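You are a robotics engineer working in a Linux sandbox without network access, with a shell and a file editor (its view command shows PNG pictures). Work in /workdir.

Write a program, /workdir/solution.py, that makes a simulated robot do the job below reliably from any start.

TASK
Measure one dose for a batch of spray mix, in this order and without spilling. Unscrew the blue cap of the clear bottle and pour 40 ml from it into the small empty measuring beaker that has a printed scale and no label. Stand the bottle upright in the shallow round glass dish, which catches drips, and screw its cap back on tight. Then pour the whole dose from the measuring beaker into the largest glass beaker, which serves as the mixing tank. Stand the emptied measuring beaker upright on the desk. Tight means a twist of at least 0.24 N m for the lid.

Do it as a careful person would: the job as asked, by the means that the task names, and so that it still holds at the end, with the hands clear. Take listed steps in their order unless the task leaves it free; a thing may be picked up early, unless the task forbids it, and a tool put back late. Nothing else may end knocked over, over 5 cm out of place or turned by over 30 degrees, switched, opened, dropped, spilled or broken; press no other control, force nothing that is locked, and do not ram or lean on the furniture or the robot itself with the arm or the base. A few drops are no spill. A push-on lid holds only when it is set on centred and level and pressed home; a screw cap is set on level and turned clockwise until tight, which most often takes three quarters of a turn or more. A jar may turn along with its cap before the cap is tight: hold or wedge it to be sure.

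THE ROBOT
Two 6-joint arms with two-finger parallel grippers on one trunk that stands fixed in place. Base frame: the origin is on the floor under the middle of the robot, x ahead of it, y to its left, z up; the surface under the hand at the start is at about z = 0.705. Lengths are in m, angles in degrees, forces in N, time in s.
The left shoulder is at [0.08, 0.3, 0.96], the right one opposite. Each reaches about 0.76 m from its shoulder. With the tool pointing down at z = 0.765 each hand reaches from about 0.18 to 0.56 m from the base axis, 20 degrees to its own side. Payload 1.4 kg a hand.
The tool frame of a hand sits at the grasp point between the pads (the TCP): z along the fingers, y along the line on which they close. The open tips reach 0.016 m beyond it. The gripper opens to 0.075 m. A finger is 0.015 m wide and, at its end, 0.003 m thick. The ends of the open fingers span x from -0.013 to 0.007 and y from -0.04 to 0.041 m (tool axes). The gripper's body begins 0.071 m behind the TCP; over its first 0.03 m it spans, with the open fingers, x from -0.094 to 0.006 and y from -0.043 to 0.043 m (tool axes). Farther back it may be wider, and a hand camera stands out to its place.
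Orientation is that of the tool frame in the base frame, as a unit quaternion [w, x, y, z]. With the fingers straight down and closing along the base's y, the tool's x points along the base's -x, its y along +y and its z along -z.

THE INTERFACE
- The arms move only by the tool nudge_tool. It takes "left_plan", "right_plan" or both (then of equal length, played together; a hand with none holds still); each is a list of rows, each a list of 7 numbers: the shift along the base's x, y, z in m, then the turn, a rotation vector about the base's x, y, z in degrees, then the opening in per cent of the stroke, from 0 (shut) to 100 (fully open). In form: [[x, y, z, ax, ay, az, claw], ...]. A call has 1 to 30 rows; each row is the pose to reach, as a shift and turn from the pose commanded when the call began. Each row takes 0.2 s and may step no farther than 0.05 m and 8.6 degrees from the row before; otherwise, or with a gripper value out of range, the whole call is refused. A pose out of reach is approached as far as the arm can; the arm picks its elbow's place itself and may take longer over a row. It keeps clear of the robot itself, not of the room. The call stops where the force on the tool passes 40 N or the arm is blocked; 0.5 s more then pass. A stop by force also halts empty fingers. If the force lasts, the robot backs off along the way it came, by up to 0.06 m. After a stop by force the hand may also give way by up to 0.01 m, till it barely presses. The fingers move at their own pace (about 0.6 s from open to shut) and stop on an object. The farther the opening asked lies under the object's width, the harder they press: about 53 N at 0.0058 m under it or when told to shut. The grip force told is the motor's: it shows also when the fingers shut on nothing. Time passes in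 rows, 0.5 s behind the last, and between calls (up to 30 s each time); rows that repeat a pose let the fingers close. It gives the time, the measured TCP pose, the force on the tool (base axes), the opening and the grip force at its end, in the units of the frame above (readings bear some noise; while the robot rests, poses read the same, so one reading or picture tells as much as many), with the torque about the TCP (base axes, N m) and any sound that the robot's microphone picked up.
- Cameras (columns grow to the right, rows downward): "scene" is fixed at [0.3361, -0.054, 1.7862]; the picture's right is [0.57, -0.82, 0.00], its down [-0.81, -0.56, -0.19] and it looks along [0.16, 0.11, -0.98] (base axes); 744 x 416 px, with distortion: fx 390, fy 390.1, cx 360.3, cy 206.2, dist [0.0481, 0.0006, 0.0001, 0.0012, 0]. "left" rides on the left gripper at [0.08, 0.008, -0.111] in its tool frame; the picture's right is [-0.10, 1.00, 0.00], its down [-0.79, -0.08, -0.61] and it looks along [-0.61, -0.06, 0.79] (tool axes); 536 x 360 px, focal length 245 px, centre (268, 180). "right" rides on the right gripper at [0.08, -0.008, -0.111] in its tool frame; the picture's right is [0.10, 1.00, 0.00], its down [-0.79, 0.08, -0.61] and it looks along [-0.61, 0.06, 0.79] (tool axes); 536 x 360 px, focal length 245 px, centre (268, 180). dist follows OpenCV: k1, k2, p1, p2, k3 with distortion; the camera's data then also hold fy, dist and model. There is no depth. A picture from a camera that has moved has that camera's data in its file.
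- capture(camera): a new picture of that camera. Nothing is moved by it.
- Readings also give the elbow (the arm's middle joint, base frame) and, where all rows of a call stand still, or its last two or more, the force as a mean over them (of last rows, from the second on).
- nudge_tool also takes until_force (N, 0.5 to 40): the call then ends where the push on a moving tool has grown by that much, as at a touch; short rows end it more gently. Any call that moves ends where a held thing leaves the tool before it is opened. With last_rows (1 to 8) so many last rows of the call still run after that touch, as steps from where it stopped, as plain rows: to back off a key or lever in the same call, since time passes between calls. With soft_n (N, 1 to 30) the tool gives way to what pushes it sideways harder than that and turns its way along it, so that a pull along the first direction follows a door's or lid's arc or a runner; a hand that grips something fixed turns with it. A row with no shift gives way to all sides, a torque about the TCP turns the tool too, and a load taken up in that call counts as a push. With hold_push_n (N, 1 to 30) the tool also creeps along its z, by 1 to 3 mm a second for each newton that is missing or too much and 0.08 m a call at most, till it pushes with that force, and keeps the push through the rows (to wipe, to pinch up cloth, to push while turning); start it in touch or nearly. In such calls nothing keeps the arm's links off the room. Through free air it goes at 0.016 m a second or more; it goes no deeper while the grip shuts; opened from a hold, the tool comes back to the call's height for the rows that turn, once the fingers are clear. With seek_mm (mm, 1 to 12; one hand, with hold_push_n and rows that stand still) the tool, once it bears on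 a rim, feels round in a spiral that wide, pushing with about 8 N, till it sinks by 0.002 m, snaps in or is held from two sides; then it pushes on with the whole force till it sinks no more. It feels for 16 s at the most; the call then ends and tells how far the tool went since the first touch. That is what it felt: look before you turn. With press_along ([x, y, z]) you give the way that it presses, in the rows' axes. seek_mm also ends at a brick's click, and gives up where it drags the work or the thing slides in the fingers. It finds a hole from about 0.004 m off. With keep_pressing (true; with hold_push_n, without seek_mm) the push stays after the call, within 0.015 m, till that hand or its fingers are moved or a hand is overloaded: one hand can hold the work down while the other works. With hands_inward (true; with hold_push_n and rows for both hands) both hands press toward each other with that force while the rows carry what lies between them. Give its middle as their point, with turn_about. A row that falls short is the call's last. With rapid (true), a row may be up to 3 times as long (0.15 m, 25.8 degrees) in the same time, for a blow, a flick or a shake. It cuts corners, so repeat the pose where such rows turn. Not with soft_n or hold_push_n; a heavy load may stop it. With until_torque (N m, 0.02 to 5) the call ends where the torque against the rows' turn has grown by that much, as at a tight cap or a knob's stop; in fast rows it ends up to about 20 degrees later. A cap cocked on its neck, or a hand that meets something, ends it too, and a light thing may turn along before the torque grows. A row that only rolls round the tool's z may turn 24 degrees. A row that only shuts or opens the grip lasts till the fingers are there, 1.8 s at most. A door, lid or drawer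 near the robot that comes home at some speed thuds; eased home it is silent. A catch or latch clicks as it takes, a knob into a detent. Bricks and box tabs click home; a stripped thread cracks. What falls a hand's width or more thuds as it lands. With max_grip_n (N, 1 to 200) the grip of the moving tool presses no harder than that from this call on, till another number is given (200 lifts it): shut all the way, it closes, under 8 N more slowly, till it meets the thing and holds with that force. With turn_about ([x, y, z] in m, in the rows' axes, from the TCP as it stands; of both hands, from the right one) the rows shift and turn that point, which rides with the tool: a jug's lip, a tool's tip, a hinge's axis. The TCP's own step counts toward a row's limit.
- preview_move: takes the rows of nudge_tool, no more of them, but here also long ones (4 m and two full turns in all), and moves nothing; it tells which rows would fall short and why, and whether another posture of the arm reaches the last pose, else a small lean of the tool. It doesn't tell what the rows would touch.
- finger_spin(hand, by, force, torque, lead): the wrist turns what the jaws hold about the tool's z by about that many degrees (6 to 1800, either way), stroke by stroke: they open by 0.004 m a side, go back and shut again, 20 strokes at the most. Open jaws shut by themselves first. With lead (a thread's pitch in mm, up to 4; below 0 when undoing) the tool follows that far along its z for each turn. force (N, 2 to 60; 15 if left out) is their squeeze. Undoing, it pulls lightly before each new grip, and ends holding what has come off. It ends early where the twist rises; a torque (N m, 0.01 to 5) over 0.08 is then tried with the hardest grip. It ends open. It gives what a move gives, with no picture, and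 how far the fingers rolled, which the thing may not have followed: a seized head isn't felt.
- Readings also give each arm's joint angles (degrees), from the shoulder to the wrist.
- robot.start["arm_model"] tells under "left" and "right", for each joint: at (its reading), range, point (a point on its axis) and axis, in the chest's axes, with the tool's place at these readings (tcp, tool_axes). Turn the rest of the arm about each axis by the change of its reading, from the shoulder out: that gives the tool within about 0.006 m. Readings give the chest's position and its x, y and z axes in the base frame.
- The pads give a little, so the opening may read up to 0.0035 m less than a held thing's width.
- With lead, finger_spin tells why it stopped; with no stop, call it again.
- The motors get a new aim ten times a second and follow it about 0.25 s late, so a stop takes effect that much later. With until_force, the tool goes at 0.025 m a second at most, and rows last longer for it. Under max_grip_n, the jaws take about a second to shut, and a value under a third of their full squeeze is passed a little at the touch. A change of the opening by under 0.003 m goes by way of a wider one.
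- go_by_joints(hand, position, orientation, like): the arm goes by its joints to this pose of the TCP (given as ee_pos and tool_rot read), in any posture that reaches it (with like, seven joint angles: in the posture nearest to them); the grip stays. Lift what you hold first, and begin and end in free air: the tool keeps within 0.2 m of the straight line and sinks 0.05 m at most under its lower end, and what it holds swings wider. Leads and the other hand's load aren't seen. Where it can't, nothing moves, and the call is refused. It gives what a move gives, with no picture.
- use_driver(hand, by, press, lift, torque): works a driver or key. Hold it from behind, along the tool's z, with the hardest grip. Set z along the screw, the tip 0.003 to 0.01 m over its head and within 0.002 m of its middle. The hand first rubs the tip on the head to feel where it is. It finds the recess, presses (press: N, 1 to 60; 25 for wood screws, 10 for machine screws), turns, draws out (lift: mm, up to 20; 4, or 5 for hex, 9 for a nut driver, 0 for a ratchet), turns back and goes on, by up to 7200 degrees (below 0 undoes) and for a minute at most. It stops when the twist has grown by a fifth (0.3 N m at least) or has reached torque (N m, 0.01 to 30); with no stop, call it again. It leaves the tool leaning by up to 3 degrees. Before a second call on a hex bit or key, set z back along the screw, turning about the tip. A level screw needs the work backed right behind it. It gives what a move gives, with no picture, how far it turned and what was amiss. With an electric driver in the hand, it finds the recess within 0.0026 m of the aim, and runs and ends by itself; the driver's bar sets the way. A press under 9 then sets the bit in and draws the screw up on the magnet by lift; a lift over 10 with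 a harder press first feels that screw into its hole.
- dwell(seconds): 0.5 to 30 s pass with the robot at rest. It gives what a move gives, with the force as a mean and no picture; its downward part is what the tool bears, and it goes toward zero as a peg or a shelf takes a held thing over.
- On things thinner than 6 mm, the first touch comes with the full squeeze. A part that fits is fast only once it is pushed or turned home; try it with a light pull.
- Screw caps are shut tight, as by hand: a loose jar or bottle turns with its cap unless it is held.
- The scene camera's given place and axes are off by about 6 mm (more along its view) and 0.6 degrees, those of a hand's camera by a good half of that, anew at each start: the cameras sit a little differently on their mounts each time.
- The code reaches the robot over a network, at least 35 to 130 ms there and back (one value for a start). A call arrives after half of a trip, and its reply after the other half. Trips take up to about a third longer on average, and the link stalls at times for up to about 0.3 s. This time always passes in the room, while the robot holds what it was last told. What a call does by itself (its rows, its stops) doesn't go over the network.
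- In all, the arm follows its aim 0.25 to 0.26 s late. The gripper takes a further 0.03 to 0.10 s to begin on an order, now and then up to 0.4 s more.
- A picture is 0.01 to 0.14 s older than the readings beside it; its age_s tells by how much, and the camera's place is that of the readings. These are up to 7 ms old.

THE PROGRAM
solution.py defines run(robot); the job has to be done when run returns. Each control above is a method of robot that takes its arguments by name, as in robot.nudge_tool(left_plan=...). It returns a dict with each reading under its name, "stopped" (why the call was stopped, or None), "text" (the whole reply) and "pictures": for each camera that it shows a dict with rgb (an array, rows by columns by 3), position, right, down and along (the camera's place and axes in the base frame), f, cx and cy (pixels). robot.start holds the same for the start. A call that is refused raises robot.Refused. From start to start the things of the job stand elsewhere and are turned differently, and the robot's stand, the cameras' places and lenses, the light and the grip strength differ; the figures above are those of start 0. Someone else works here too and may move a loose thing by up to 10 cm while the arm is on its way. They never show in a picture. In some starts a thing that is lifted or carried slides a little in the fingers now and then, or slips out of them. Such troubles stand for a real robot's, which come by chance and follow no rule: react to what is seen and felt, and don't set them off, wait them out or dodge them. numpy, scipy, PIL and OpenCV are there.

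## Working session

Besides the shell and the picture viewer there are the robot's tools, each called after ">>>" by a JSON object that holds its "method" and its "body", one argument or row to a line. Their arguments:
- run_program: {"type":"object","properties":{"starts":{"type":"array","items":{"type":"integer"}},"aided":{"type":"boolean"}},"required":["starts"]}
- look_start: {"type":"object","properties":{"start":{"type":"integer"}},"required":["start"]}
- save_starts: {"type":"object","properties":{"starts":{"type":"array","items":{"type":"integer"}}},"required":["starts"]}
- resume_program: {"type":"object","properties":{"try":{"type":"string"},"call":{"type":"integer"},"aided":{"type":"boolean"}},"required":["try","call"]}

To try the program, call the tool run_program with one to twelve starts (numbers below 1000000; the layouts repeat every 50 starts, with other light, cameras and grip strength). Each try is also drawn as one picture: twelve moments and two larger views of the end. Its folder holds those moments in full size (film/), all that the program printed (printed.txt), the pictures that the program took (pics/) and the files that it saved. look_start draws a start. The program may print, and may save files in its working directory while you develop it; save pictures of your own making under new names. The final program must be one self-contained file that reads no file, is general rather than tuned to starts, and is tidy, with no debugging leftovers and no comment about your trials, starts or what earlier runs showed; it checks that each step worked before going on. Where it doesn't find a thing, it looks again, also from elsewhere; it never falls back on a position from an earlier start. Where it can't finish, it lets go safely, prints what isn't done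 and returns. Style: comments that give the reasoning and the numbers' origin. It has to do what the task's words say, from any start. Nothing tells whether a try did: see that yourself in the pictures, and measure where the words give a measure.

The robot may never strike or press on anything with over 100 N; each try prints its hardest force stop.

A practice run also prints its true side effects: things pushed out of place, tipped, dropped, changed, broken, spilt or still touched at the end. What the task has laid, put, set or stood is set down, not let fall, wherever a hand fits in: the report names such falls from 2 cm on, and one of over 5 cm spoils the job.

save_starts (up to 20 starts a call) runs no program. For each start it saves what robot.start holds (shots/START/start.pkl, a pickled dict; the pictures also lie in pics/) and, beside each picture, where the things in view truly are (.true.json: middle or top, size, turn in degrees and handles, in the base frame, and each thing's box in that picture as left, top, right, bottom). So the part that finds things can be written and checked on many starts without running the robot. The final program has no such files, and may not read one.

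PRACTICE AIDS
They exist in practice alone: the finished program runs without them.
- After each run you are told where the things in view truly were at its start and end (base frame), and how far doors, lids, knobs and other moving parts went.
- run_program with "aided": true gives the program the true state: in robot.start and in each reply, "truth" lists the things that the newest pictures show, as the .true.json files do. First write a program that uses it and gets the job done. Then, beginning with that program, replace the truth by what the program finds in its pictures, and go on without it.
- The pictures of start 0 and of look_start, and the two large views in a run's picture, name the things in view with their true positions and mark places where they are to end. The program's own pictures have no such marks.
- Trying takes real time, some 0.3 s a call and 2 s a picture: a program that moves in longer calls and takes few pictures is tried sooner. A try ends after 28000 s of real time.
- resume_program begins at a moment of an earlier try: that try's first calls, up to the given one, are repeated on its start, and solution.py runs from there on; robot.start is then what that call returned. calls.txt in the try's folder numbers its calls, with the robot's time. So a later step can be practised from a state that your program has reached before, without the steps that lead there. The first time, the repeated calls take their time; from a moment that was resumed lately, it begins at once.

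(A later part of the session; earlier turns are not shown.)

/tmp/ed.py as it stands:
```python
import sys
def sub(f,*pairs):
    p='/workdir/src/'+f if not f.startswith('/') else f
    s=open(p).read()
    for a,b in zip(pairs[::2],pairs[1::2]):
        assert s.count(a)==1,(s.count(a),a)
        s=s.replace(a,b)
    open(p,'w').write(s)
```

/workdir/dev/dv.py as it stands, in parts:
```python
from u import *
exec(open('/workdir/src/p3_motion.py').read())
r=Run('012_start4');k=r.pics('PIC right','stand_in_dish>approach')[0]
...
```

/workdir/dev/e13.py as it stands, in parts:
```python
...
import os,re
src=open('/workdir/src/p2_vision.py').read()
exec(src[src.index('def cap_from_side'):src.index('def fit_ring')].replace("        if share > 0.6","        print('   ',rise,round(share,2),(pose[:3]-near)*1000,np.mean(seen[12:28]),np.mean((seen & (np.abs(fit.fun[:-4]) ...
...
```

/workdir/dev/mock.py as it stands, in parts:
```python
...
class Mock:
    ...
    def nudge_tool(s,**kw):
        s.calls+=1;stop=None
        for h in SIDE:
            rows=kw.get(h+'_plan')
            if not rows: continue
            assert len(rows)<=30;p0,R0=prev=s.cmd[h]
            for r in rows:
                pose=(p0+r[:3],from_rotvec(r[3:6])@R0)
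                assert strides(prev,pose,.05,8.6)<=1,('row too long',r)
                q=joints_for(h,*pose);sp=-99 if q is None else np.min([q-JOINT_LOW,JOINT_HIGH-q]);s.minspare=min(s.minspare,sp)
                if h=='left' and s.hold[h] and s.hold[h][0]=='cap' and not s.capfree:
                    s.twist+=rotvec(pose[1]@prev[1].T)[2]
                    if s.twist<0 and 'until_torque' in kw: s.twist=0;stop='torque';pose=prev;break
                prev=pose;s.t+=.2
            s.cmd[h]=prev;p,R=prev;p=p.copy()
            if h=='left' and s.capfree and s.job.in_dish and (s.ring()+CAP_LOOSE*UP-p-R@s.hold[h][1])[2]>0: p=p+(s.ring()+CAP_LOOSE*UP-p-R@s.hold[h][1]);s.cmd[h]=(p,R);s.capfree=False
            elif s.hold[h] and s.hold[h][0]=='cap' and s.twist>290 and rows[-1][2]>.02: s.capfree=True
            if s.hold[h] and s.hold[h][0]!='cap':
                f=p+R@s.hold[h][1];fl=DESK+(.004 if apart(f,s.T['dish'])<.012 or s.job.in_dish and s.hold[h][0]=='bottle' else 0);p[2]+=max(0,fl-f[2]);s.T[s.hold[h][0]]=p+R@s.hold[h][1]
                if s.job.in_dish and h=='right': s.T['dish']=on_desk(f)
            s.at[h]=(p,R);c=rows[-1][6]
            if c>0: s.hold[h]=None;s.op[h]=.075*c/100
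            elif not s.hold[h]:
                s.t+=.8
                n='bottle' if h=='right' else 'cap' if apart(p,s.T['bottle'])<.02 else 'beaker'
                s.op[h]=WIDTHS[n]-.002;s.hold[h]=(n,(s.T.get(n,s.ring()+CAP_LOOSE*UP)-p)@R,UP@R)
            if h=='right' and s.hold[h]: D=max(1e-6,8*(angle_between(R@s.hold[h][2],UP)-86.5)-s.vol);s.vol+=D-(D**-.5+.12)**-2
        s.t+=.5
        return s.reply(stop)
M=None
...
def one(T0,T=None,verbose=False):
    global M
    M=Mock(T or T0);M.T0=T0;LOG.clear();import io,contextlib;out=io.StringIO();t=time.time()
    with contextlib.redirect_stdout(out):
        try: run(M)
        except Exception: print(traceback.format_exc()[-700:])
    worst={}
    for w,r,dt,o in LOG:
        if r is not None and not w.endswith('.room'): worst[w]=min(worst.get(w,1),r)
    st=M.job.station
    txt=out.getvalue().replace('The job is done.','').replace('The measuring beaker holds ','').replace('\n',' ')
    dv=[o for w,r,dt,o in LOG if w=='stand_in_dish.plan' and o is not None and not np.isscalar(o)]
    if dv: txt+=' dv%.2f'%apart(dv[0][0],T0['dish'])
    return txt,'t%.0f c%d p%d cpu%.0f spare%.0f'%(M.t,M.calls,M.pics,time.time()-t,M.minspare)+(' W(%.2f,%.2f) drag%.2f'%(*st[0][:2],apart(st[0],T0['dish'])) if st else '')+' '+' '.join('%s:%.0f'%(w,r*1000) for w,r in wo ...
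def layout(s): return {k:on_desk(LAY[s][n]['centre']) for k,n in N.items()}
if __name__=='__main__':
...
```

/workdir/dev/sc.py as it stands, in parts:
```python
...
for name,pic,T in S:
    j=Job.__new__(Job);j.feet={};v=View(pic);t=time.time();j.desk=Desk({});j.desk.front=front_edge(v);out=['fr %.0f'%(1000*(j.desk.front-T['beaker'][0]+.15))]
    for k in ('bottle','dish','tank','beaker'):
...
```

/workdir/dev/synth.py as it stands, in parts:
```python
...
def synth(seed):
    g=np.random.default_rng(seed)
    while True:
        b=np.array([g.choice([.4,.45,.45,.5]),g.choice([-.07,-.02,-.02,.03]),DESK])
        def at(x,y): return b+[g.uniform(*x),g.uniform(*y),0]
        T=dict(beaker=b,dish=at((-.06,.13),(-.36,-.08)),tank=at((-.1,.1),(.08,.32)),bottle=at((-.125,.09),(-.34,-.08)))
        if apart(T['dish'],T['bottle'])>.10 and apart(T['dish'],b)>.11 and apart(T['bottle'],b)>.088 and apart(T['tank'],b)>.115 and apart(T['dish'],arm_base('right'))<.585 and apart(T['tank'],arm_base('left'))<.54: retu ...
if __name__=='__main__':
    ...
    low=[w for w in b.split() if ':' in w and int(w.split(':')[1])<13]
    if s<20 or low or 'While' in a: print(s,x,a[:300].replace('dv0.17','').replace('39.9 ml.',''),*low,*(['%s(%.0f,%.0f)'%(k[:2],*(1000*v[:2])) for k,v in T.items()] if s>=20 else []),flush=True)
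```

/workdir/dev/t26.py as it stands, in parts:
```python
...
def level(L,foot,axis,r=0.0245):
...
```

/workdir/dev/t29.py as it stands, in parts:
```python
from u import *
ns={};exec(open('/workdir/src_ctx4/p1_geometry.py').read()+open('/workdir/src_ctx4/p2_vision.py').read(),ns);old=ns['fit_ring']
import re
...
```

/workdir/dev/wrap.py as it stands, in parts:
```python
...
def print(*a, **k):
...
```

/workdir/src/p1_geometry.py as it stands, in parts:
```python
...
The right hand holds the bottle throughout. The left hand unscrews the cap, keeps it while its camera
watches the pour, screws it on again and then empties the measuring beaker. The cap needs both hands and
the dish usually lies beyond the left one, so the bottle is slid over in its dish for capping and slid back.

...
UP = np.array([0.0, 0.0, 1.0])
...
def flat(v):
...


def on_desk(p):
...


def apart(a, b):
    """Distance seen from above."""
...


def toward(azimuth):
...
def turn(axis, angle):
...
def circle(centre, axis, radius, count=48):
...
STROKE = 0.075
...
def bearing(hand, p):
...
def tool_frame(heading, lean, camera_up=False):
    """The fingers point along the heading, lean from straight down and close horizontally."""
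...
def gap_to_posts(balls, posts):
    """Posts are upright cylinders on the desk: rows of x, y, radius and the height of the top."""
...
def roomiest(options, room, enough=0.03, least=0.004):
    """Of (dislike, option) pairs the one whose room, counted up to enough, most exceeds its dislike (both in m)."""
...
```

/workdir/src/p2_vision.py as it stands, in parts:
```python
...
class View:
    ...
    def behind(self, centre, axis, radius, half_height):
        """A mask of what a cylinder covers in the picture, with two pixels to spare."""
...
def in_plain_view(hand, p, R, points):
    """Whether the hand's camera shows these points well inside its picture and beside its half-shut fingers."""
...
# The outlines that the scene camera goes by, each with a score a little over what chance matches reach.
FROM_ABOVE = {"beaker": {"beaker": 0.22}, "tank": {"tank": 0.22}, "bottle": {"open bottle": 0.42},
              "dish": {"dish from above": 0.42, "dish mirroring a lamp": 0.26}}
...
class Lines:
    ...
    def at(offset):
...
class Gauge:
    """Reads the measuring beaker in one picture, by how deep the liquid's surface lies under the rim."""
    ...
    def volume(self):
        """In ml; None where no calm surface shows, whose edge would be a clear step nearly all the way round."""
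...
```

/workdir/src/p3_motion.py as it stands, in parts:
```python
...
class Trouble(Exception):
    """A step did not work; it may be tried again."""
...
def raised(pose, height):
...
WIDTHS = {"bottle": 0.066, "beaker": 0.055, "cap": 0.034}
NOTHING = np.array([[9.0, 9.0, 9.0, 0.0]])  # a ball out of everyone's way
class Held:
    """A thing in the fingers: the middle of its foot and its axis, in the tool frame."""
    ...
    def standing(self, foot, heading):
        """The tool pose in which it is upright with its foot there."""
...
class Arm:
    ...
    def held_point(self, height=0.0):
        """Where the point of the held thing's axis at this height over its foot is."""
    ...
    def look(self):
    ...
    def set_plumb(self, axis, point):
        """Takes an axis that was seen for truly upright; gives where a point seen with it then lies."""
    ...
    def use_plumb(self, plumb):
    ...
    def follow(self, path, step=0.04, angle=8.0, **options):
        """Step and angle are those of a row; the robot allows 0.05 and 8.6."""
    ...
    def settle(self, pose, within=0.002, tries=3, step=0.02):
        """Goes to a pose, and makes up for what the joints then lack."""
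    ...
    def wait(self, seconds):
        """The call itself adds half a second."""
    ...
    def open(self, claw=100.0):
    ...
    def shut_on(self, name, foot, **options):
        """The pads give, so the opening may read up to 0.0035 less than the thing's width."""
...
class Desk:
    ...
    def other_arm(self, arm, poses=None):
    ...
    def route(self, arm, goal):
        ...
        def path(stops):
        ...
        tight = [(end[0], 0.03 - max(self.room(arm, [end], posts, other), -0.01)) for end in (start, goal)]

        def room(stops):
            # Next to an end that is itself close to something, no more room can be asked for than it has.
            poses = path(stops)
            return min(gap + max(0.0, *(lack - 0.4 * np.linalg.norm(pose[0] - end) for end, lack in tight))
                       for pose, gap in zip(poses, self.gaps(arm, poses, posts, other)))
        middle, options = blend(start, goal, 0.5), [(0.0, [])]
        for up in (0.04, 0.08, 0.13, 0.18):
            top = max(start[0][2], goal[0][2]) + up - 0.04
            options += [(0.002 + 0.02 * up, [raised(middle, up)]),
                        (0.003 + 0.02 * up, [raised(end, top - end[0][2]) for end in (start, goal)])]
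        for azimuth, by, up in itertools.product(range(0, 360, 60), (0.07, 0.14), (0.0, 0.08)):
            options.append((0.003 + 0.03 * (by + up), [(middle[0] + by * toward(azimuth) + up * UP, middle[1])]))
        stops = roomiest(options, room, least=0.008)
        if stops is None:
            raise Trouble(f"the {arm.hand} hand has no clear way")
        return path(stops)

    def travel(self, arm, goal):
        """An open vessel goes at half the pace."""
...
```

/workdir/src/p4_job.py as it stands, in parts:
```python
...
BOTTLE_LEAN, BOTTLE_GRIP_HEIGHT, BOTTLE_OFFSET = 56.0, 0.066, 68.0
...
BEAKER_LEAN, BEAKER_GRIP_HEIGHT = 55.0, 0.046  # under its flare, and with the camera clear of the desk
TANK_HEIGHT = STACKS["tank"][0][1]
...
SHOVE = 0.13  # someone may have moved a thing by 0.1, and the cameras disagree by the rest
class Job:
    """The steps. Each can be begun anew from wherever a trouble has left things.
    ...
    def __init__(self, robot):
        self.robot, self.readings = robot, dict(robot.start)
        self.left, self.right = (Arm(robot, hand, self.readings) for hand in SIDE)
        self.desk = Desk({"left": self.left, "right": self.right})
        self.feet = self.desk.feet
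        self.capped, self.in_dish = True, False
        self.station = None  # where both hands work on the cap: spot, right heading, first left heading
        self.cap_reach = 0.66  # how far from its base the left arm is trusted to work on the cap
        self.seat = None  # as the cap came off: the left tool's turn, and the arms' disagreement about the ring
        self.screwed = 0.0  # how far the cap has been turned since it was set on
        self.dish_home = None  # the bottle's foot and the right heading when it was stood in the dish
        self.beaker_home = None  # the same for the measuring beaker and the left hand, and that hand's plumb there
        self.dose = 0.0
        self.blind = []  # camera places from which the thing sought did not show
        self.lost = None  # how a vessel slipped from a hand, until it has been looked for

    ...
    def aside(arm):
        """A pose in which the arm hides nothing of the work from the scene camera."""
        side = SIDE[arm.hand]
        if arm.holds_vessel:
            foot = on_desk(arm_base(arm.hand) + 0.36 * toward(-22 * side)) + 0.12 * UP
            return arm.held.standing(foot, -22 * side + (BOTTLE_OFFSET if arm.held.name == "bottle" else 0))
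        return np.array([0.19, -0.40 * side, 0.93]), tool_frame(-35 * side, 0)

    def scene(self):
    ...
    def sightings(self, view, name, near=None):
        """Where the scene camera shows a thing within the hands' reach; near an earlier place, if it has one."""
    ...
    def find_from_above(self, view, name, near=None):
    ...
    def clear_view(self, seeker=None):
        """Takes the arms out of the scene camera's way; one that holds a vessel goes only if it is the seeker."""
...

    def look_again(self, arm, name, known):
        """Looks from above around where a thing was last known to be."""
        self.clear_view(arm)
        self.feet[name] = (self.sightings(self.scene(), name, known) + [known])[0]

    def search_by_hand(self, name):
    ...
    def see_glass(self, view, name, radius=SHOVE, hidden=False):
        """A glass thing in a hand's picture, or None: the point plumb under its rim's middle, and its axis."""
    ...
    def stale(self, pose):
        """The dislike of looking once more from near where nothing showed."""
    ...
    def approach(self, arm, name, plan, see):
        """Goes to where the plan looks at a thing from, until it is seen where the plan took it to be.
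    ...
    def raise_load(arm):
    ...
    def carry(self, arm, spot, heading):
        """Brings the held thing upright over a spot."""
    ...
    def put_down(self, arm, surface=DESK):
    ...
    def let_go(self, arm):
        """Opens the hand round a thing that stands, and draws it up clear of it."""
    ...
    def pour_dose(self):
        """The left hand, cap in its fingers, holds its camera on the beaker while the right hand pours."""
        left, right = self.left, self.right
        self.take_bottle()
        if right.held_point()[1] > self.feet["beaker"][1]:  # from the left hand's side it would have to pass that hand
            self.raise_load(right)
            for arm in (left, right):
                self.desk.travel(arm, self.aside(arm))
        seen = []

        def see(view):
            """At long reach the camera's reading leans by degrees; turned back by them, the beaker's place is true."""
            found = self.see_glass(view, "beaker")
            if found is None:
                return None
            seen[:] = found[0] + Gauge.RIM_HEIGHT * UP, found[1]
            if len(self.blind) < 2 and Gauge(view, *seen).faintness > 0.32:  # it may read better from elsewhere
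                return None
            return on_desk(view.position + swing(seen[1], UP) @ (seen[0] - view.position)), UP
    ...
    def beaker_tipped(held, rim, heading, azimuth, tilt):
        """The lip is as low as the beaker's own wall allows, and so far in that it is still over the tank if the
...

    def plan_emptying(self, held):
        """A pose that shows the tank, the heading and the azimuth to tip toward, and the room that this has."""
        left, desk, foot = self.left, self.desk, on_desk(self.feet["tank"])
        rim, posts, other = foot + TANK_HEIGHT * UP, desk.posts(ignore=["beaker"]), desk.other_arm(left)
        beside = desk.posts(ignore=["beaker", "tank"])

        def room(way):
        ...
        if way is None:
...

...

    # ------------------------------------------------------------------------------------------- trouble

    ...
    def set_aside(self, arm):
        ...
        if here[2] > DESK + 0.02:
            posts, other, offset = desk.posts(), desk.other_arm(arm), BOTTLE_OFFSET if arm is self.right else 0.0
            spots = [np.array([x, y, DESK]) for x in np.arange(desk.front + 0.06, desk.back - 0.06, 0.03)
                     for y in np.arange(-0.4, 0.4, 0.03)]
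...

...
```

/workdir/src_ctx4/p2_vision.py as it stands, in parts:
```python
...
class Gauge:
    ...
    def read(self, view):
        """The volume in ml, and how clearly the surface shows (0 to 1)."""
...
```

```bash
cd /workdir; cat > /tmp/e5.py <<'E'
import sys,re; sys.path.insert(0,'/tmp')
from ed import sub
p='/workdir/src/p4_job.py';s=open(p).read()
a=s.index('    def plan_emptying(');b=s.index('    # ------------------------------------------------------------------------------------------- trouble')
new='''    def plan_emptying(self, arm, held):
        """A pose that shows the tank, the heading and the azimuth to tip toward, and the room that this has."""
        desk, foot = self.desk, on_desk(self.feet["tank"])
        rim, posts, other = foot + TANK_HEIGHT * UP, desk.posts(ignore=["beaker"]), desk.other_arm(arm)
        beside = desk.posts(ignore=["beaker", "tank"])

        def room(way):
            poses = [self.beaker_tipped(held, rim, *way, tilt) for tilt in (120, 105, 85, 60, 30, 0)]
            return desk.room(arm, poses, posts, other, WIDTHS["beaker"], held, beside)
        # Tipped partly forward, the beaker pours clear of the lower finger.
        ahead = bearing(arm.hand, foot)
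        ways = [(0.00002 * abs(offset) + 0.0001 * abs(abs(between) - 35), (ahead + offset, ahead + offset + between))
                for offset in range(-90, 91, 15) for between in (-35, 35, -20, 20, -50, 50)]
        way = roomiest(ways, room, enough=0.02)
        if way is None:
            return None
        # The camera looks level. Tipped by 28 degrees, far from spilling, it has the tank below and beside the beaker.
        wanted, options = np.vstack([circle(rim, UP, 0.05, 8), foot]), []
        for turned, sidelong, distance, elevation in itertools.product(
                range(-75, 76, 15), (-31, 31), (0.25, 0.22, 0.28), (30, 36, 24)):
            heading = way[0] + turned
            R = turn(toward(heading + 90), 28) @ held.standing(foot, heading)[1]
            camera = rim - distance * turn(toward(heading + sidelong + 90), elevation) @ toward(heading + sidelong)
            pose = camera - R @ arm.camera, R
            if in_plain_view(arm.hand, *pose, wanted):
                dislike = 0.00008 * abs(turned) + 0.1 * abs(distance - 0.25) + 0.0004 * abs(elevation - 30)
                options.append((dislike + self.stale(pose), pose))
        pose = roomiest(options, lambda pose: desk.room(arm, [pose], posts, other, WIDTHS["beaker"], held))
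        return None if pose is None else (pose, *way, room(way))

    def beaker_grip(self, heading, back=0.0, up=0.0):
        return (self.feet["beaker"] + (BEAKER_GRIP_HEIGHT + up) * UP + (0.003 - back) * toward(heading),
                tool_frame(heading, BEAKER_LEAN))

    def plan_beaker_grip(self, arm):
        """A pose that shows the measuring beaker, the heading to grip it with, and the room that this has."""
        posts, other = self.desk.posts(ignore=["beaker"]), self.desk.other_arm(arm)
        ahead = bearing(arm.hand, self.feet["beaker"])

        def room(heading):
            poses = [self.beaker_grip(heading, *by) for by in ((0, 0), (0.015, 0.03), (0.06, 0.06))]
            return self.desk.room(arm, poses, posts, other, STROKE)
        heading = roomiest([(0.00005 * abs(h - ahead) + self.stale(self.beaker_grip(h, 0.06, 0.06)), h)
                            for h in ahead + np.arange(-90, 91, 10)], room)
        return None if heading is None else (self.beaker_grip(heading, 0.06, 0.06), heading, room(heading))

    def choose_beaker_arm(self):
        """The tank stands on the left hand's side, but it may stand so close that only the right one gets by it."""
        def room(arm):
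            grip = self.plan_beaker_grip(arm)
            emptying = grip and self.plan_emptying(arm, Held("beaker", self.beaker_grip(grip[1]), self.feet["beaker"]))
            return min(grip[-1], emptying[-1] + 0.005) if emptying else -1.0
        arm = roomiest([(0.0, self.left), (0.005, self.right)], room, enough=0.016)
        if arm is None:
            raise Trouble("neither hand has room to take the measuring beaker and empty it")
        return arm

    def take_beaker(self):
        """Looks at the measuring beaker from 6 cm and again from 3 cm above its grip, and shuts the hand on it."""
        if self.beaker_arm.held:
            return
        self.clear_view()
        self.glance("tank", "beaker")  # one picture has the gap between them right
        from_above = self.feet["beaker"]
        arm = self.beaker_arm = self.choose_beaker_arm()
        (_, heading, _), _, axis = self.approach(
            arm, "beaker", lambda: self.plan_beaker_grip(arm), lambda view: self.see_glass(view, "beaker"))
        self.feet["beaker"] = arm.set_plumb(axis, self.feet["beaker"] + Gauge.RIM_HEIGHT * UP) - Gauge.RIM_HEIGHT * UP
        arm.settle(self.beaker_grip(heading, 0.015, 0.03), 0.003, 2, 0.015)
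        seen = self.see_glass(arm.look(), "beaker", 0.015)
        if seen is None or np.linalg.norm(seen[0] - self.feet["beaker"]) > 0.016:
            raise Trouble(f"the measuring beaker is not before the {arm.hand} hand")
        self.feet["beaker"] = seen[0]
        if apart(seen[0], from_above) < 0.03:  # by so much the cameras disagree, and about the tank as well
            self.feet["tank"] = self.feet["tank"] + flat(seen[0] - from_above)
        arm.settle(self.beaker_grip(heading), 0.002, 3, 0.012)
        arm.shut_on("beaker", self.feet["beaker"], max_grip_n=30)  # thin glass
        self.beaker_home = self.feet["beaker"], arm.heading, arm.plumb

    def empty_beaker(self):
        """Finds the tank past the held beaker, checks it once more from over its rim, and tips the dose in."""
        self.take_beaker()
        arm = self.beaker_arm
        self.raise_load(arm)

        def see(view, radius=SHOVE):
            beaker = view.behind(arm.held_point(0.036), arm.pose[1] @ arm.held.axis, 0.029, 0.039)
            return self.see_glass(view, "tank", radius, beaker)
        (_, heading, azimuth, _), _, axis = self.approach(arm, "tank", lambda: self.plan_emptying(arm, arm.held), see)
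        self.feet["tank"] = arm.set_plumb(axis, self.feet["tank"] + TANK_HEIGHT * UP) - TANK_HEIGHT * UP

        def tipped(*tilts):
            rim = self.feet["tank"] + TANK_HEIGHT * UP
            return [self.beaker_tipped(arm.held, rim, heading, azimuth, tilt) for tilt in tilts]
        above = raised(*tipped(20), 0.015)
        self.desk.travel(arm, above)
        arm.settle(above, 0.004, 2)
        seen = see(arm.look(), 0.02)
        if seen is None:
            raise Trouble("the tank is not under the measuring beaker")
        self.feet["tank"] = seen[0]
        arm.follow(tipped(30, 40, 45), 0.02, 7.0)
        arm.settle(*tipped(45), 0.004, 2)
        # 40 ml reach the lip at about 65 degrees and are out by 95; the rest drains the last drops.
        arm.follow(tipped(*range(50, 96, 5)), 0.02, 3.5)
        arm.follow(tipped(*range(100, 121, 5)), 0.02, 6.0)
        arm.wait(2.0)
        self.dose = 0.0
        arm.follow(tipped(*range(110, -1, -10)), 0.03, 8.0)

    def stand_beaker(self):
        """Stands the beaker where it was taken from, and sees that it stands there and is empty."""
        arm = self.beaker_arm
        home, heading, plumb = self.beaker_home
        if arm.held:
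            arm.use_plumb(plumb)
            self.carry(arm, home, heading)
            self.put_down(arm, home[2])
            self.let_go(arm)
        arm.settle(self.beaker_grip(heading, 0.06, 0.06), 0.01, 1)
        view = arm.look()
        seen = self.see_glass(view, "beaker", 0.03)
        self.desk.travel(arm, self.aside(arm))
        if seen is None:
            self.find_from_above(self.scene(), "beaker", self.feet["beaker"])
        elif (Gauge(view, seen[0] + Gauge.RIM_HEIGHT * UP, seen[1]).volume() or 0.0) > 8:
            self.empty_beaker()
            raise Trouble("the measuring beaker was not empty")

'''
open(p,'w').write(s[:a]+new+s[b:])
sub('p4_job.py',
'''        self.beaker_home = None  # the same for the measuring beaker and the left hand, and that hand's plumb there
''','''        self.beaker_arm = self.left
        self.beaker_home = None  # the same for the measuring beaker and its hand, and that hand's plumb there
''',
'''    def look_again(self, arm, name, known):
        """Looks from above around where a thing was last known to be."""
        self.clear_view(arm)
        self.feet[name] = (self.sightings(self.scene(), name, known) + [known])[0]
''','''    def glance(self, *names):
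        """Notes where these things stand now, as far as the scene camera has them in view."""
        view = self.scene()
        for name in names:
            self.feet[name] = (self.sightings(view, name, self.feet[name]) + [self.feet[name]])[0]

    def look_again(self, arm, name, known):
        """Looks from above around where a thing was last known to be."""
        self.clear_view(arm)
        self.feet[name] = known
        self.glance(name)
''',
'toward(-22 * side)) + 0.12 * UP','toward(-22 * side)) + 0.15 * UP  # higher than any of the things',
'''        seen = []

        def see(view):''','''        self.glance("tank")  # the left hand is to stay low beside it, and it may have been moved
        seen = []

        def see(view):''',
'''            posts, other, offset = desk.posts(), desk.other_arm(arm), BOTTLE_OFFSET if arm is self.right else 0.0
''','''            posts, other, offset = desk.posts(), desk.other_arm(arm), BOTTLE_OFFSET * (arm.held.name == "bottle")
''',
'''(BOTTLE_OFFSET if arm.held.name == "bottle" else 0))''','''BOTTLE_OFFSET * (arm.held.name == "bottle"))''')
sub('p2_vision.py','"tank": {"tank": 0.22}','"tank": {"tank": 0.31}')
sub('p3_motion.py',
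'''        for up in (0.04, 0.08, 0.13, 0.18):
            top = max(start[0][2], goal[0][2]) + up - 0.04
            options += [(0.002 + 0.02 * up, [raised(middle, up)]),
                        (0.003 + 0.02 * up, [raised(end, top - end[0][2]) for end in (start, goal)])]
        for azimuth, by, up in itertools.product(range(0, 360, 60), (0.07, 0.14), (0.0, 0.08)):
            options.append((0.003 + 0.03 * (by + up), [(middle[0] + by * toward(azimuth) + up * UP, middle[1])]))
''','''        climb = 0.12 if arm.holds_vessel else 0.02  # a vessel that slips lands on its foot only from low down
        for up in (0.04, 0.08, 0.13, 0.18):
            top = max(start[0][2], goal[0][2]) + up - 0.04
            options += [(0.002 + climb * up, [raised(middle, up)]),
                        (0.003 + climb * up, [raised(end, top - end[0][2]) for end in (start, goal)])]
        for azimuth, by, up in itertools.product(range(0, 360, 60), (0.07, 0.14), (0.0, 0.08)):
            aside = middle[0] + by * toward(azimuth) + up * UP, middle[1]
            options.append((0.003 + 0.03 * by + (climb + 0.01) * up, [aside]))
''')
sub('p1_geometry.py','''screws it on again and then empties the measuring beaker. The cap needs both hands and
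the dish usually lies beyond the left one, so the bottle is slid over in its dish for capping and slid back.''',
'''and screws it on again. The cap needs both hands and the dish usually lies beyond the left
one, so the bottle is slid over in its dish for capping and slid back. Whichever hand has more room then
empties the measuring beaker.''')
sub('/workdir/dev/mock.py',"n='bottle' if h=='right' else 'cap'","n='bottle' if h=='right' and apart(p,s.T['bottle'])<.02 else 'cap'",
"if s.job.in_dish and h=='right': s.T","if s.job.in_dish and s.hold[h][0]=='bottle': s.T",
"if h=='right' and s.hold[h]: D=","if h=='right' and s.hold[h] and s.hold[h][0]=='bottle': D=",
"    if dv: txt+=' dv%.2f'%apart(dv[0][0],T0['dish'])\n","    if dv: txt+=' dv%.2f'%apart(dv[0][0],T0['dish'])\n    if M.job.beaker_arm.hand=='right': txt+=' RIGHT'\n")
sub('/workdir/dev/synth.py',"tank=at((-.1,.1),(.08,.32))","tank=at((-.1,.1),(.06,.32 if seed<1000 else .14))","apart(T['dish'],b)>.11","apart(T['dish'],b)>.095","apart(T['tank'],b)>.115","apart(T['tank'],b)>.094","if s<20 or low or 'While' in a:","if s<20 or low or 'While' in a or 'RIGHT' in a:")
E
python /tmp/e5.py; head -12 src/p1_geometry.py; grep -n '.\{121,\}' src/*.py | cut -c1-80; cd dev; nproc; (python sc.py 2>&1 | tail -8 | cut -c1-300); for i in 0 1 2 3; do python synth.py $((1000+15*i)) $((1015+15*i)) > /tmp/sy$i.txt 2>&1 & done; wait; cat /tmp/sy?.txt | cut -c1-330
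```

```text
"""Measure 40 ml from the bottle into the measuring beaker, recap the bottle in the dish, tip the dose into the tank.

The right hand holds the bottle throughout. The left hand unscrews the cap, keeps it while its camera
watches the pour, and screws it on again. The cap needs both hands and the dish usually lies beyond the left
one, so the bottle is slid over in its dish for capping and slid back. Whichever hand has more room then
empties the measuring beaker.

The pose readings are off by millimetres and degrees, but a hand's camera is fixed to its fingers, so every
fine step is aimed by that hand's own camera from close by. The sizes of the things are those measured in
pictures of them; their places are found anew each time. Lengths are in m and angles in degrees.
"""
import itertools
2
Traceback (most recent call last):
  File "/workdir/dev/sc.py", line 12, in <module>
    j.find_from_above(v,k);e=apart(j.feet[k],T[k])*1000
    ~~~~~~~~~~~~~~~~~^^^^^
  File "p4_job", line 100, in find_from_above
  File "p4_job", line 87, in sightings
AttributeError: 'Job' object has no attribute 'capped'
1000 off80 sw-52 str46     plan_beaker_grip:12 choose_beaker_arm:12 be(400,-20) di(455,-248) ta(341,82) bo(316,-287)
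1001 off92 sw-45 str67     plan_emptying:12 be(450,30) di(539,-300) ta(528,120) bo(396,-292)
1007 off80 sw-52 str60     plan_emptying:7 choose_beaker_arm:12 be(450,-70) di(458,-418) ta(513,29) bo(499,-264)
1008 off80 sw-45 str58     RIGHT plan_pour:6 be(450,-70) di(441,-326) ta(388,6) bo(415,-190)
1011 off92 sw-45 str74 While trying to pour 40 ml into the measuring beaker: the left hand has no room at the beaker While trying to pour 40 ml into the measuring beaker: the left hand has no room at the beaker While trying to pour 40 ml into the measuring beaker: the left hand has no room at the beaker While trying to po withdr
1012 off92 sw-45 str67     plan_emptying:7 choose_beaker_arm:12 be(450,-20) di(538,-313) ta(522,79) bo(468,-210)
1014 off92 sw-52 str64     plan_emptying:7 choose_beaker_arm:12 be(450,-20) di(501,-129) ta(549,81) bo(375,-141)
1015 off92 sw-45 str58 While trying to pour 40 ml into the measuring beaker: the left hand has no room at the beaker While trying to pour 40 ml into the measuring beaker: the left hand has no room at the beaker While trying to pour 40 ml into the measuring beaker: the left hand has no room at the beaker While trying to po withdr
1016 off92 sw-45 str106     RIGHT plan_emptying:7 choose_beaker_arm:12 be(450,-70) di(474,-331) ta(466,23) bo(429,-166)
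1017 off80 sw-52 str80     RIGHT plan_pour:7 plan_beaker_grip:11 choose_beaker_arm:11 be(450,30) di(494,-142) ta(364,95) bo(376,-78)
1019 off80 sw-60 str52     plan_pour:11 be(500,30) di(461,-185) ta(414,165) bo(566,-56)
1020 off92 sw-52 str64     plan_emptying:10 be(450,-20) di(524,-268) ta(525,100) bo(331,-130)
1024 off92 sw-52 str64     plan_emptying:7 choose_beaker_arm:12 be(450,-20) di(439,-276) ta(527,90) bo(334,-130)
1025 off92 sw-45 str67     RIGHT plan_pour:8 plan_emptying:7 choose_beaker_arm:12 be(450,30) di(510,-285) ta(402,111) bo(463,-141)
1029 off92 sw-45 str67     RIGHT plan_pour:12 plan_beaker_grip:6 plan_emptying:7 choose_beaker_arm:12 be(450,30) di(546,-316) ta(387,119) bo(430,-170)
1032 off92 sw-45 str74     RIGHT plan_pour:8 plan_emptying:7 choose_beaker_arm:12 be(450,-70) di(531,-226) ta(450,27) bo(335,-285)
1036 off80 sw-52 str60     RIGHT plan_beaker_grip:8 be(450,-20) di(542,-241) ta(358,62) bo(405,-331)
1038 off92 sw-38 str134     plan_pour:8 plan_beaker_grip:11 plan_emptying:7 choose_beaker_arm:11 be(450,-20) di(409,-270) ta(426,85) bo(459,-165)
1043 off80 sw-60 str79     plan_pour:11 be(500,30) di(511,-124) ta(441,156) bo(484,-243)
1044 off80 sw-52 str60     plan_emptying:7 choose_beaker_arm:12 be(450,-70) di(553,-421) ta(535,52) bo(496,-239)
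1048 off80 sw-60 str49  While trying to pour the dose into the tank: neither hand has room to take the measuring beaker and empty it While trying to pour the dose into the tank: neither hand has room to take the measuring beaker and empty it While trying to pour the dose into the tank: neither hand has room to tak be(450,-20) di
1052 off80 sw-60 str64     plan_emptying:7 choose_beaker_arm:12 be(450,-20) di(482,-263) ta(537,111) bo(358,-227)
1053 off92 sw-45 str70     plan_emptying:7 choose_beaker_arm:12 be(500,-20) di(616,-336) ta(560,118) bo(508,-215)
1054 off92 sw-45 str50     plan_emptying:7 choose_beaker_arm:12 be(450,-70) di(543,-295) ta(496,22) bo(359,-190)
1055 off80 sw-45 str127     plan_emptying:12 be(400,-70) di(363,-228) ta(497,55) bo(470,-318)
1056 off80 sw-52 str46     RIGHT plan_beaker_grip:8 plan_emptying:10 be(400,-20) di(451,-238) ta(391,82) bo(320,-295)
1057 off92 sw-45 str55 While trying to pour 40 ml into the measuring beaker: the left hand has no room at the beaker While trying to pour 40 ml into the measuring beaker: the left hand has no room at the beaker While trying to pour 40 ml into the measuring beaker: the left hand has no room at the beaker While trying to po withdr
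1059 off92 sw-45 str52     plan_beaker_grip:11 plan_emptying:7 choose_beaker_arm:11 be(450,-20) di(452,-259) ta(413,87) bo(528,-168)
```

```bash
cd /workdir/dev; sed -i 's/j=Job.__new__(Job);/j=Job.__new__(Job);j.capped=True;/' sc.py; grep -n "Job" sc.py | cut -c1-160; sed -i 's/a\[:300\]/a[:100]/' synth.py; for s in 1011 1015 1057 1048; do python synth.py $s $((s+1)); done | cut -c1-330; sed -n '/def plan_pour/,/def pour_dose/p' ../src/p4_job.py
```

```text
9:    j=Job.__new__(Job);j.capped=True;j.feet={};v=View(pic);t=time.time();j.desk=Desk({});j.desk.front=front_edge(v);out=['fr %.0f'%(1000*(j.desk.front-T['beak
1011 off92 sw-45 str74 While trying to pour 40 ml into the measuring beaker: the left hand has no room at the beaker While  withdraw:-6 be(450,-20) di(497,-320) ta(366,48) bo(410,-251)
1015 off92 sw-45 str58 While trying to pour 40 ml into the measuring beaker: the left hand has no room at the beaker While  withdraw:-6 be(450,-20) di(505,-200) ta(369,42) bo(357,-269)
1057 off92 sw-45 str55 While trying to pour 40 ml into the measuring beaker: the left hand has no room at the beaker While  withdraw:-6 be(500,-20) di(533,-288) ta(435,70) bo(532,-125)
1048 off80 sw-60 str49  While trying to pour the dose into the tank: neither hand has room to take the measuring be be(450,-20) di(413,-116) ta(394,97) bo(347,-353)
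    def plan_pour(self):
        """Where the left camera sees both the neck and the liquid, and how the right hand tips the bottle."""
        left, right, desk = self.left, self.right, self.desk
        foot = on_desk(self.feet["beaker"])
        rim, posts, beside = foot + Gauge.RIM_HEIGHT * UP, desk.posts(), desk.posts(ignore=["beaker"])
        wanted = np.vstack([circle(rim, UP, 0.032, 6), circle(foot, UP, 0.028, 6), rim + 0.055 * UP])
        # From 35 degrees above, the desk is the liquid's background; from close by, a millilitre is most of a pixel.
        views = []
        for azimuth, elevation, distance, sidelong, lean in itertools.product(
                range(0, 181, 15), (36, 29, 44), (0.17, 0.2, 0.24), (-45, -30, 0, 30, 45), (25, 40, 55)):
            camera = foot + 0.025 * UP + distance * turn(toward(azimuth - 90), elevation) @ toward(azimuth)
            R = tool_frame(azimuth + 180 + sidelong, lean)
            pose = camera - R @ left.camera, R
            if in_plain_view("left", *pose, wanted):
                sight = np.vstack([camera + np.linspace(0.1, 0.8, 6)[:, None] * (end - camera) for end in (foot, rim)])
                behind = np.c_[foot - np.outer([0.04, 0.08], toward(azimuth)), [0.025, 0.025]]
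                dislike = 0.0004 * abs(elevation - 36) + 0.1 * (distance - 0.17) + self.stale(pose)
                dislike += 0.005 * (gap_to_posts(behind, beside) < 0)
                views.append((dislike, azimuth, pose, np.c_[sight, np.full(12, 0.015)]))
        plans = {}

        def room(way):
            azimuth, heading = way
            poses = [bottle_tipped(right.held, rim, heading, azimuth, tilt) for tilt in (98, 85, 70, 50, 25, 0)]
            gap = desk.room(right, poses, posts, NOTHING, load_posts=beside)
            if gap < 0.004:
                return gap
            sweep, pouring = desk.other_arm(left, poses), desk.balls(right, poses[1])[0]

            def view_room(view):
                return min(desk.room(left, [view[0]], posts, sweep), gap_to_posts(view[1], beside) + 0.02,
                           gap_to_balls(view[1], pouring) + 0.02)
            # The ring is fitted best from within 65 degrees of its axis.
            view = roomiest([(dislike + 0.0001 * abs(azimuth - 45 - at), (pose, sight))
                             for dislike, at, pose, sight in views if abs(azimuth - at) < 70], view_room)
            if view is None:
                return -1.0
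            plans[way] = view[0], heading, azimuth
            return min(gap, view_room(view))
        ahead = bearing("right", foot)
        way = roomiest([(0.00015 * (abs(offset - 100) + abs(between - 35)), (ahead + offset, ahead + offset - between))
                        for offset in (100, 85, 115, 70, 130, 55) for between in (35, 20, 50)], room, enough=0.025)
        return plans.get(way)

    def pour_dose(self):
```

```bash
cd /workdir/dev; cat > g3.py <<'E'
import sys
a=sys.argv[1:];sys.argv=['x']
from synth import *
class Stop(BaseException): pass
def probe(self):
    left,right,desk=self.left,self.right,self.desk
    foot=on_desk(self.feet['beaker']);rim,posts,beside=foot+Gauge.RIM_HEIGHT*UP,desk.posts(),desk.posts(ignore=['beaker'])
    wanted=np.vstack([circle(rim,UP,0.032,6),circle(foot,UP,0.028,6),rim+0.055*UP]);out=[]
    for az,el,d,sl,lean in itertools.product(range(0,270,10),(22,29,36,44,52),(0.14,0.17,0.2,0.24,.28),(-60,-45,-30,-15,0,15,30,45,60),(10,25,40,55,70)):
        camera=foot+0.025*UP+d*turn(toward(az-90),el)@toward(az);R=tool_frame(az+180+sl,lean);pose=camera-R@left.camera,R
        if not in_plain_view('left',*pose,wanted): continue
        sight=np.vstack([camera+np.linspace(0.1,0.8,6)[:,None]*(end-camera) for end in (foot,rim)])
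        g2=gap_to_posts(np.c_[sight,np.full(12,.015)],beside)+.02
        if g2<.008: continue
        g=desk.room(left,[pose],posts,NOTHING)
        if g>.008: out.append((az,el,d,sl,lean,round(1000*g),round(1000*g2)))
    P.append(out);raise Stop
Job.plan_pour=probe
for s in a:
    P=[]
    try: one(synth(int(s)))
    except Stop: pass
    o=P[0];print(s,len(o))
    for az in sorted({x[0] for x in o}):
        L=sorted([x for x in o if x[0]==az],key=lambda x:-min(x[5],x[6],25)+.4*abs(x[1]-36)+100*(x[2]-.17));print('   ',len(L),L[:3])
E
python g3.py 1011 1015 1057; python sc.py 2>&1 | tail -8 | cut -c1-300
```

```text
1011 160
    2 [(60, 29, 0.24, 30, 40, 18, 66), (60, 29, 0.28, 30, 40, 11, 68)]
    6 [(70, 29, 0.24, 30, 40, 36, 59), (70, 29, 0.28, 30, 40, 32, 60), (70, 44, 0.24, 30, 25, 17, 59)]
    12 [(80, 29, 0.24, 30, 40, 55, 52), (80, 44, 0.24, 30, 25, 28, 51), (80, 36, 0.28, 45, 25, 28, 51)]
    16 [(90, 36, 0.24, 45, 25, 42, 41), (90, 29, 0.24, 30, 40, 51, 41), (90, 36, 0.24, 45, 10, 22, 41)]
    18 [(100, 36, 0.24, 45, 10, 35, 28), (100, 36, 0.24, 45, 25, 55, 28), (100, 29, 0.24, 30, 40, 37, 28)]
    18 [(110, 44, 0.2, 45, 10, 28, 12), (110, 52, 0.2, 45, 10, 18, 15), (110, 36, 0.24, 45, 10, 33, 12)]
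    21 [(170, 36, 0.2, -30, 25, 26, 10), (170, 52, 0.2, -45, 10, 20, 13), (170, 36, 0.24, -30, 25, 31, 10)]
    20 [(180, 36, 0.2, -30, 25, 36, 25), (180, 36, 0.24, -30, 25, 44, 26), (180, 22, 0.2, -30, 40, 33, 25)]
    16 [(190, 36, 0.2, -30, 25, 36, 39), (190, 36, 0.24, -30, 25, 44, 39), (190, 22, 0.2, -30, 40, 48, 39)]
    15 [(200, 36, 0.2, -30, 25, 27, 50), (200, 22, 0.17, -30, 40, 27, 50), (200, 36, 0.24, -30, 25, 29, 50)]
    13 [(210, 22, 0.17, -30, 40, 27, 58), (210, 22, 0.2, -30, 40, 34, 58), (210, 22, 0.24, -30, 40, 32, 58)]
    3 [(220, 22, 0.17, -30, 40, 20, 64), (220, 22, 0.2, -30, 40, 17, 64), (220, 22, 0.24, -30, 40, 12, 66)]
1015 141
    2 [(60, 29, 0.24, 30, 40, 18, 63), (60, 29, 0.28, 30, 40, 11, 65)]
    6 [(70, 29, 0.24, 30, 40, 36, 55), (70, 29, 0.28, 30, 40, 32, 57), (70, 44, 0.24, 30, 25, 17, 55)]
    13 [(80, 29, 0.24, 30, 40, 55, 48), (80, 44, 0.24, 30, 25, 28, 49), (80, 36, 0.28, 45, 25, 28, 48)]
    16 [(90, 36, 0.24, 45, 25, 42, 38), (90, 29, 0.24, 30, 40, 51, 39), (90, 36, 0.24, 45, 10, 22, 38)]
    18 [(100, 36, 0.24, 45, 10, 35, 27), (100, 36, 0.24, 45, 25, 55, 27), (100, 29, 0.24, 30, 40, 38, 26)]
    18 [(110, 36, 0.24, 45, 10, 34, 13), (110, 36, 0.24, 45, 25, 45, 13), (110, 44, 0.2, 45, 10, 28, 12)]
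    2 [(170, 52, 0.24, -45, 10, 26, 8), (170, 52, 0.24, -30, 10, 26, 8)]
    20 [(180, 36, 0.2, -30, 25, 34, 20), (180, 36, 0.24, -30, 25, 40, 21), (180, 22, 0.2, -30, 40, 28, 20)]
    16 [(190, 36, 0.2, -30, 25, 36, 33), (190, 36, 0.24, -30, 25, 44, 33), (190, 22, 0.2, -30, 40, 43, 33)]
    14 [(200, 36, 0.2, -30, 25, 27, 44), (200, 22, 0.17, -30, 40, 27, 44), (200, 36, 0.24, -30, 25, 29, 44)]
    13 [(210, 22, 0.17, -30, 40, 27, 52), (210, 22, 0.2, -30, 40, 34, 52), (210, 22, 0.24, -30, 40, 32, 52)]
    3 [(220, 22, 0.17, -30, 40, 20, 58), (220, 22, 0.2, -30, 40, 17, 58), (220, 22, 0.24, -30, 40, 12, 60)]
1057 117
    1 [(70, 29, 0.24, 30, 40, 10, 50)]
    3 [(80, 29, 0.24, 30, 40, 29, 37), (80, 29, 0.28, 30, 40, 28, 37), (80, 44, 0.28, -30, 25, 10, 37)]
    8 [(90, 29, 0.24, 30, 40, 32, 23), (90, 29, 0.28, 30, 40, 49, 23), (90, 36, 0.24, 45, 25, 16, 22)]
    2 [(100, 29, 0.28, 30, 40, 34, 9), (100, 29, 0.28, 45, 25, 44, 9)]
    2 [(150, 52, 0.24, -45, 10, 29, 12), (150, 52, 0.24, -30, 10, 22, 12)]
    21 [(160, 36, 0.2, -30, 25, 32, 20), (160, 22, 0.17, -30, 40, 25, 20), (160, 36, 0.24, -30, 25, 39, 19)]
    19 [(170, 36, 0.2, -30, 25, 36, 34), (170, 36, 0.24, -30, 25, 53, 35), (170, 22, 0.2, -30, 40, 42, 35)]
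    15 [(180, 36, 0.2, -30, 25, 31, 48), (180, 36, 0.24, -30, 25, 41, 47), (180, 22, 0.2, -30, 40, 48, 47)]
    19 [(190, 36, 0.2, -30, 25, 21, 57), (190, 36, 0.24, -30, 25, 28, 58), (190, 22, 0.2, -30, 40, 48, 58)]
    19 [(200, 22, 0.17, -30, 40, 27, 64), (200, 22, 0.2, -30, 40, 36, 64), (200, 36, 0.28, 45, 10, 24, 65)]
    8 [(210, 22, 0.17, -30, 40, 18, 69), (210, 22, 0.2, -30, 40, 19, 71), (210, 44, 0.28, 30, 25, 22, 71)]
s151 | fr 15 | bo 16 | dish NONE | ta 17 0.45/0.19 | be 16 0.40/0.23 | 0.6s
s155 | fr 0 | bo 5 | di 3 0.39/0.21 | tank NONE | be 3 0.45/0.22 | 0.5s
s156 | fr 10 | bo 8 | dish NONE | ta 6 0.49/0.21 | be 8 0.35/0.23 | 0.5s
s157 | fr 0 | bo 3 | di 3 0.35/0.12 | tank NONE | be 1 0.48/0.28 | 0.6s
s159 | fr -15 | bo 31 BAD | di 30 0.37/0.22 BAD | ta 24 0.53/0.20 | be 26 0.47/0.23 | 0.5s
s162 | fr 0 | bottle NONE | di 13 0.30/0.15 | tank NONE | be 14 0.37/0.24 | 0.5s
s167 | fr -10 | bo 14 | di 15 0.35/0.14 | tank NONE | be 15 0.46/0.30 | 0.6s
011_start3 | fr 25 | bo 23 | di 24 0.37/0.16 | ta 20 0.45/0.27 | be 22 0.38/0.25 | 0.6s
```

```bash
cd /workdir; ls; wc src/*.py; ls dev | head -80; ls runs 2>/dev/null | tail -15
```

```text
dev
pics
runs
shots
solution.py
src
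src_bak10
src_bak11
src_bak7
src_bak8
src_bak9
src_ctx4
start0
tab.py
   185   1030   7474 src/p1_geometry.py
   549   4045  30728 src/p2_vision.py
   320   2009  15261 src/p3_motion.py
   101    742   5406 src/p3b_dose.py
   924   6023  51055 src/p4_job.py
  2079  13849 109924 total
a.txt
a1.py
a2.py
a3.py
a4.pk
a4.py
a5.pk
a5.py
a6.pk
a6.py
a7.py
a8.py
a9.py
b.txt
b1.py
b2.py
b3.py
b4.py
b5.py
b6.py
base.py
c2.py
c3.py
c4.py
c5.py
c6.py
c7.py
c8.py
coll.py
d1.py
d2.py
d3.py
d4.pk
d4.py
d5.py
d6.py
dr.py
ds.py
ds2.py
dv.py
e1.py
e10.py
e11.py
e12.py
e13.py
e2.py
e3.py
e4.py
e5.py
e6.py
e7.py
e8.py
e9.py
f1.py
f2.py
f3.py
f4.py
f5.py
f6.py
f7.py
f8.py
f9.py
g1.py
g2.py
g3.py
gp.py
hb.py
hb2.py
kin.py
lay.pk
lg.sh
m1.py
m2.py
m3.py
m4.py
m_a.txt
m_b.txt
mk.sh
mkscenes.py
mock.py
021_start166
021_start167
022_start116
023_start20
023_start21
023_start22
023_start23
023_start24
023_start25
023_start26
023_start27
023_start28
023_start29
023_start30
023_start31
```

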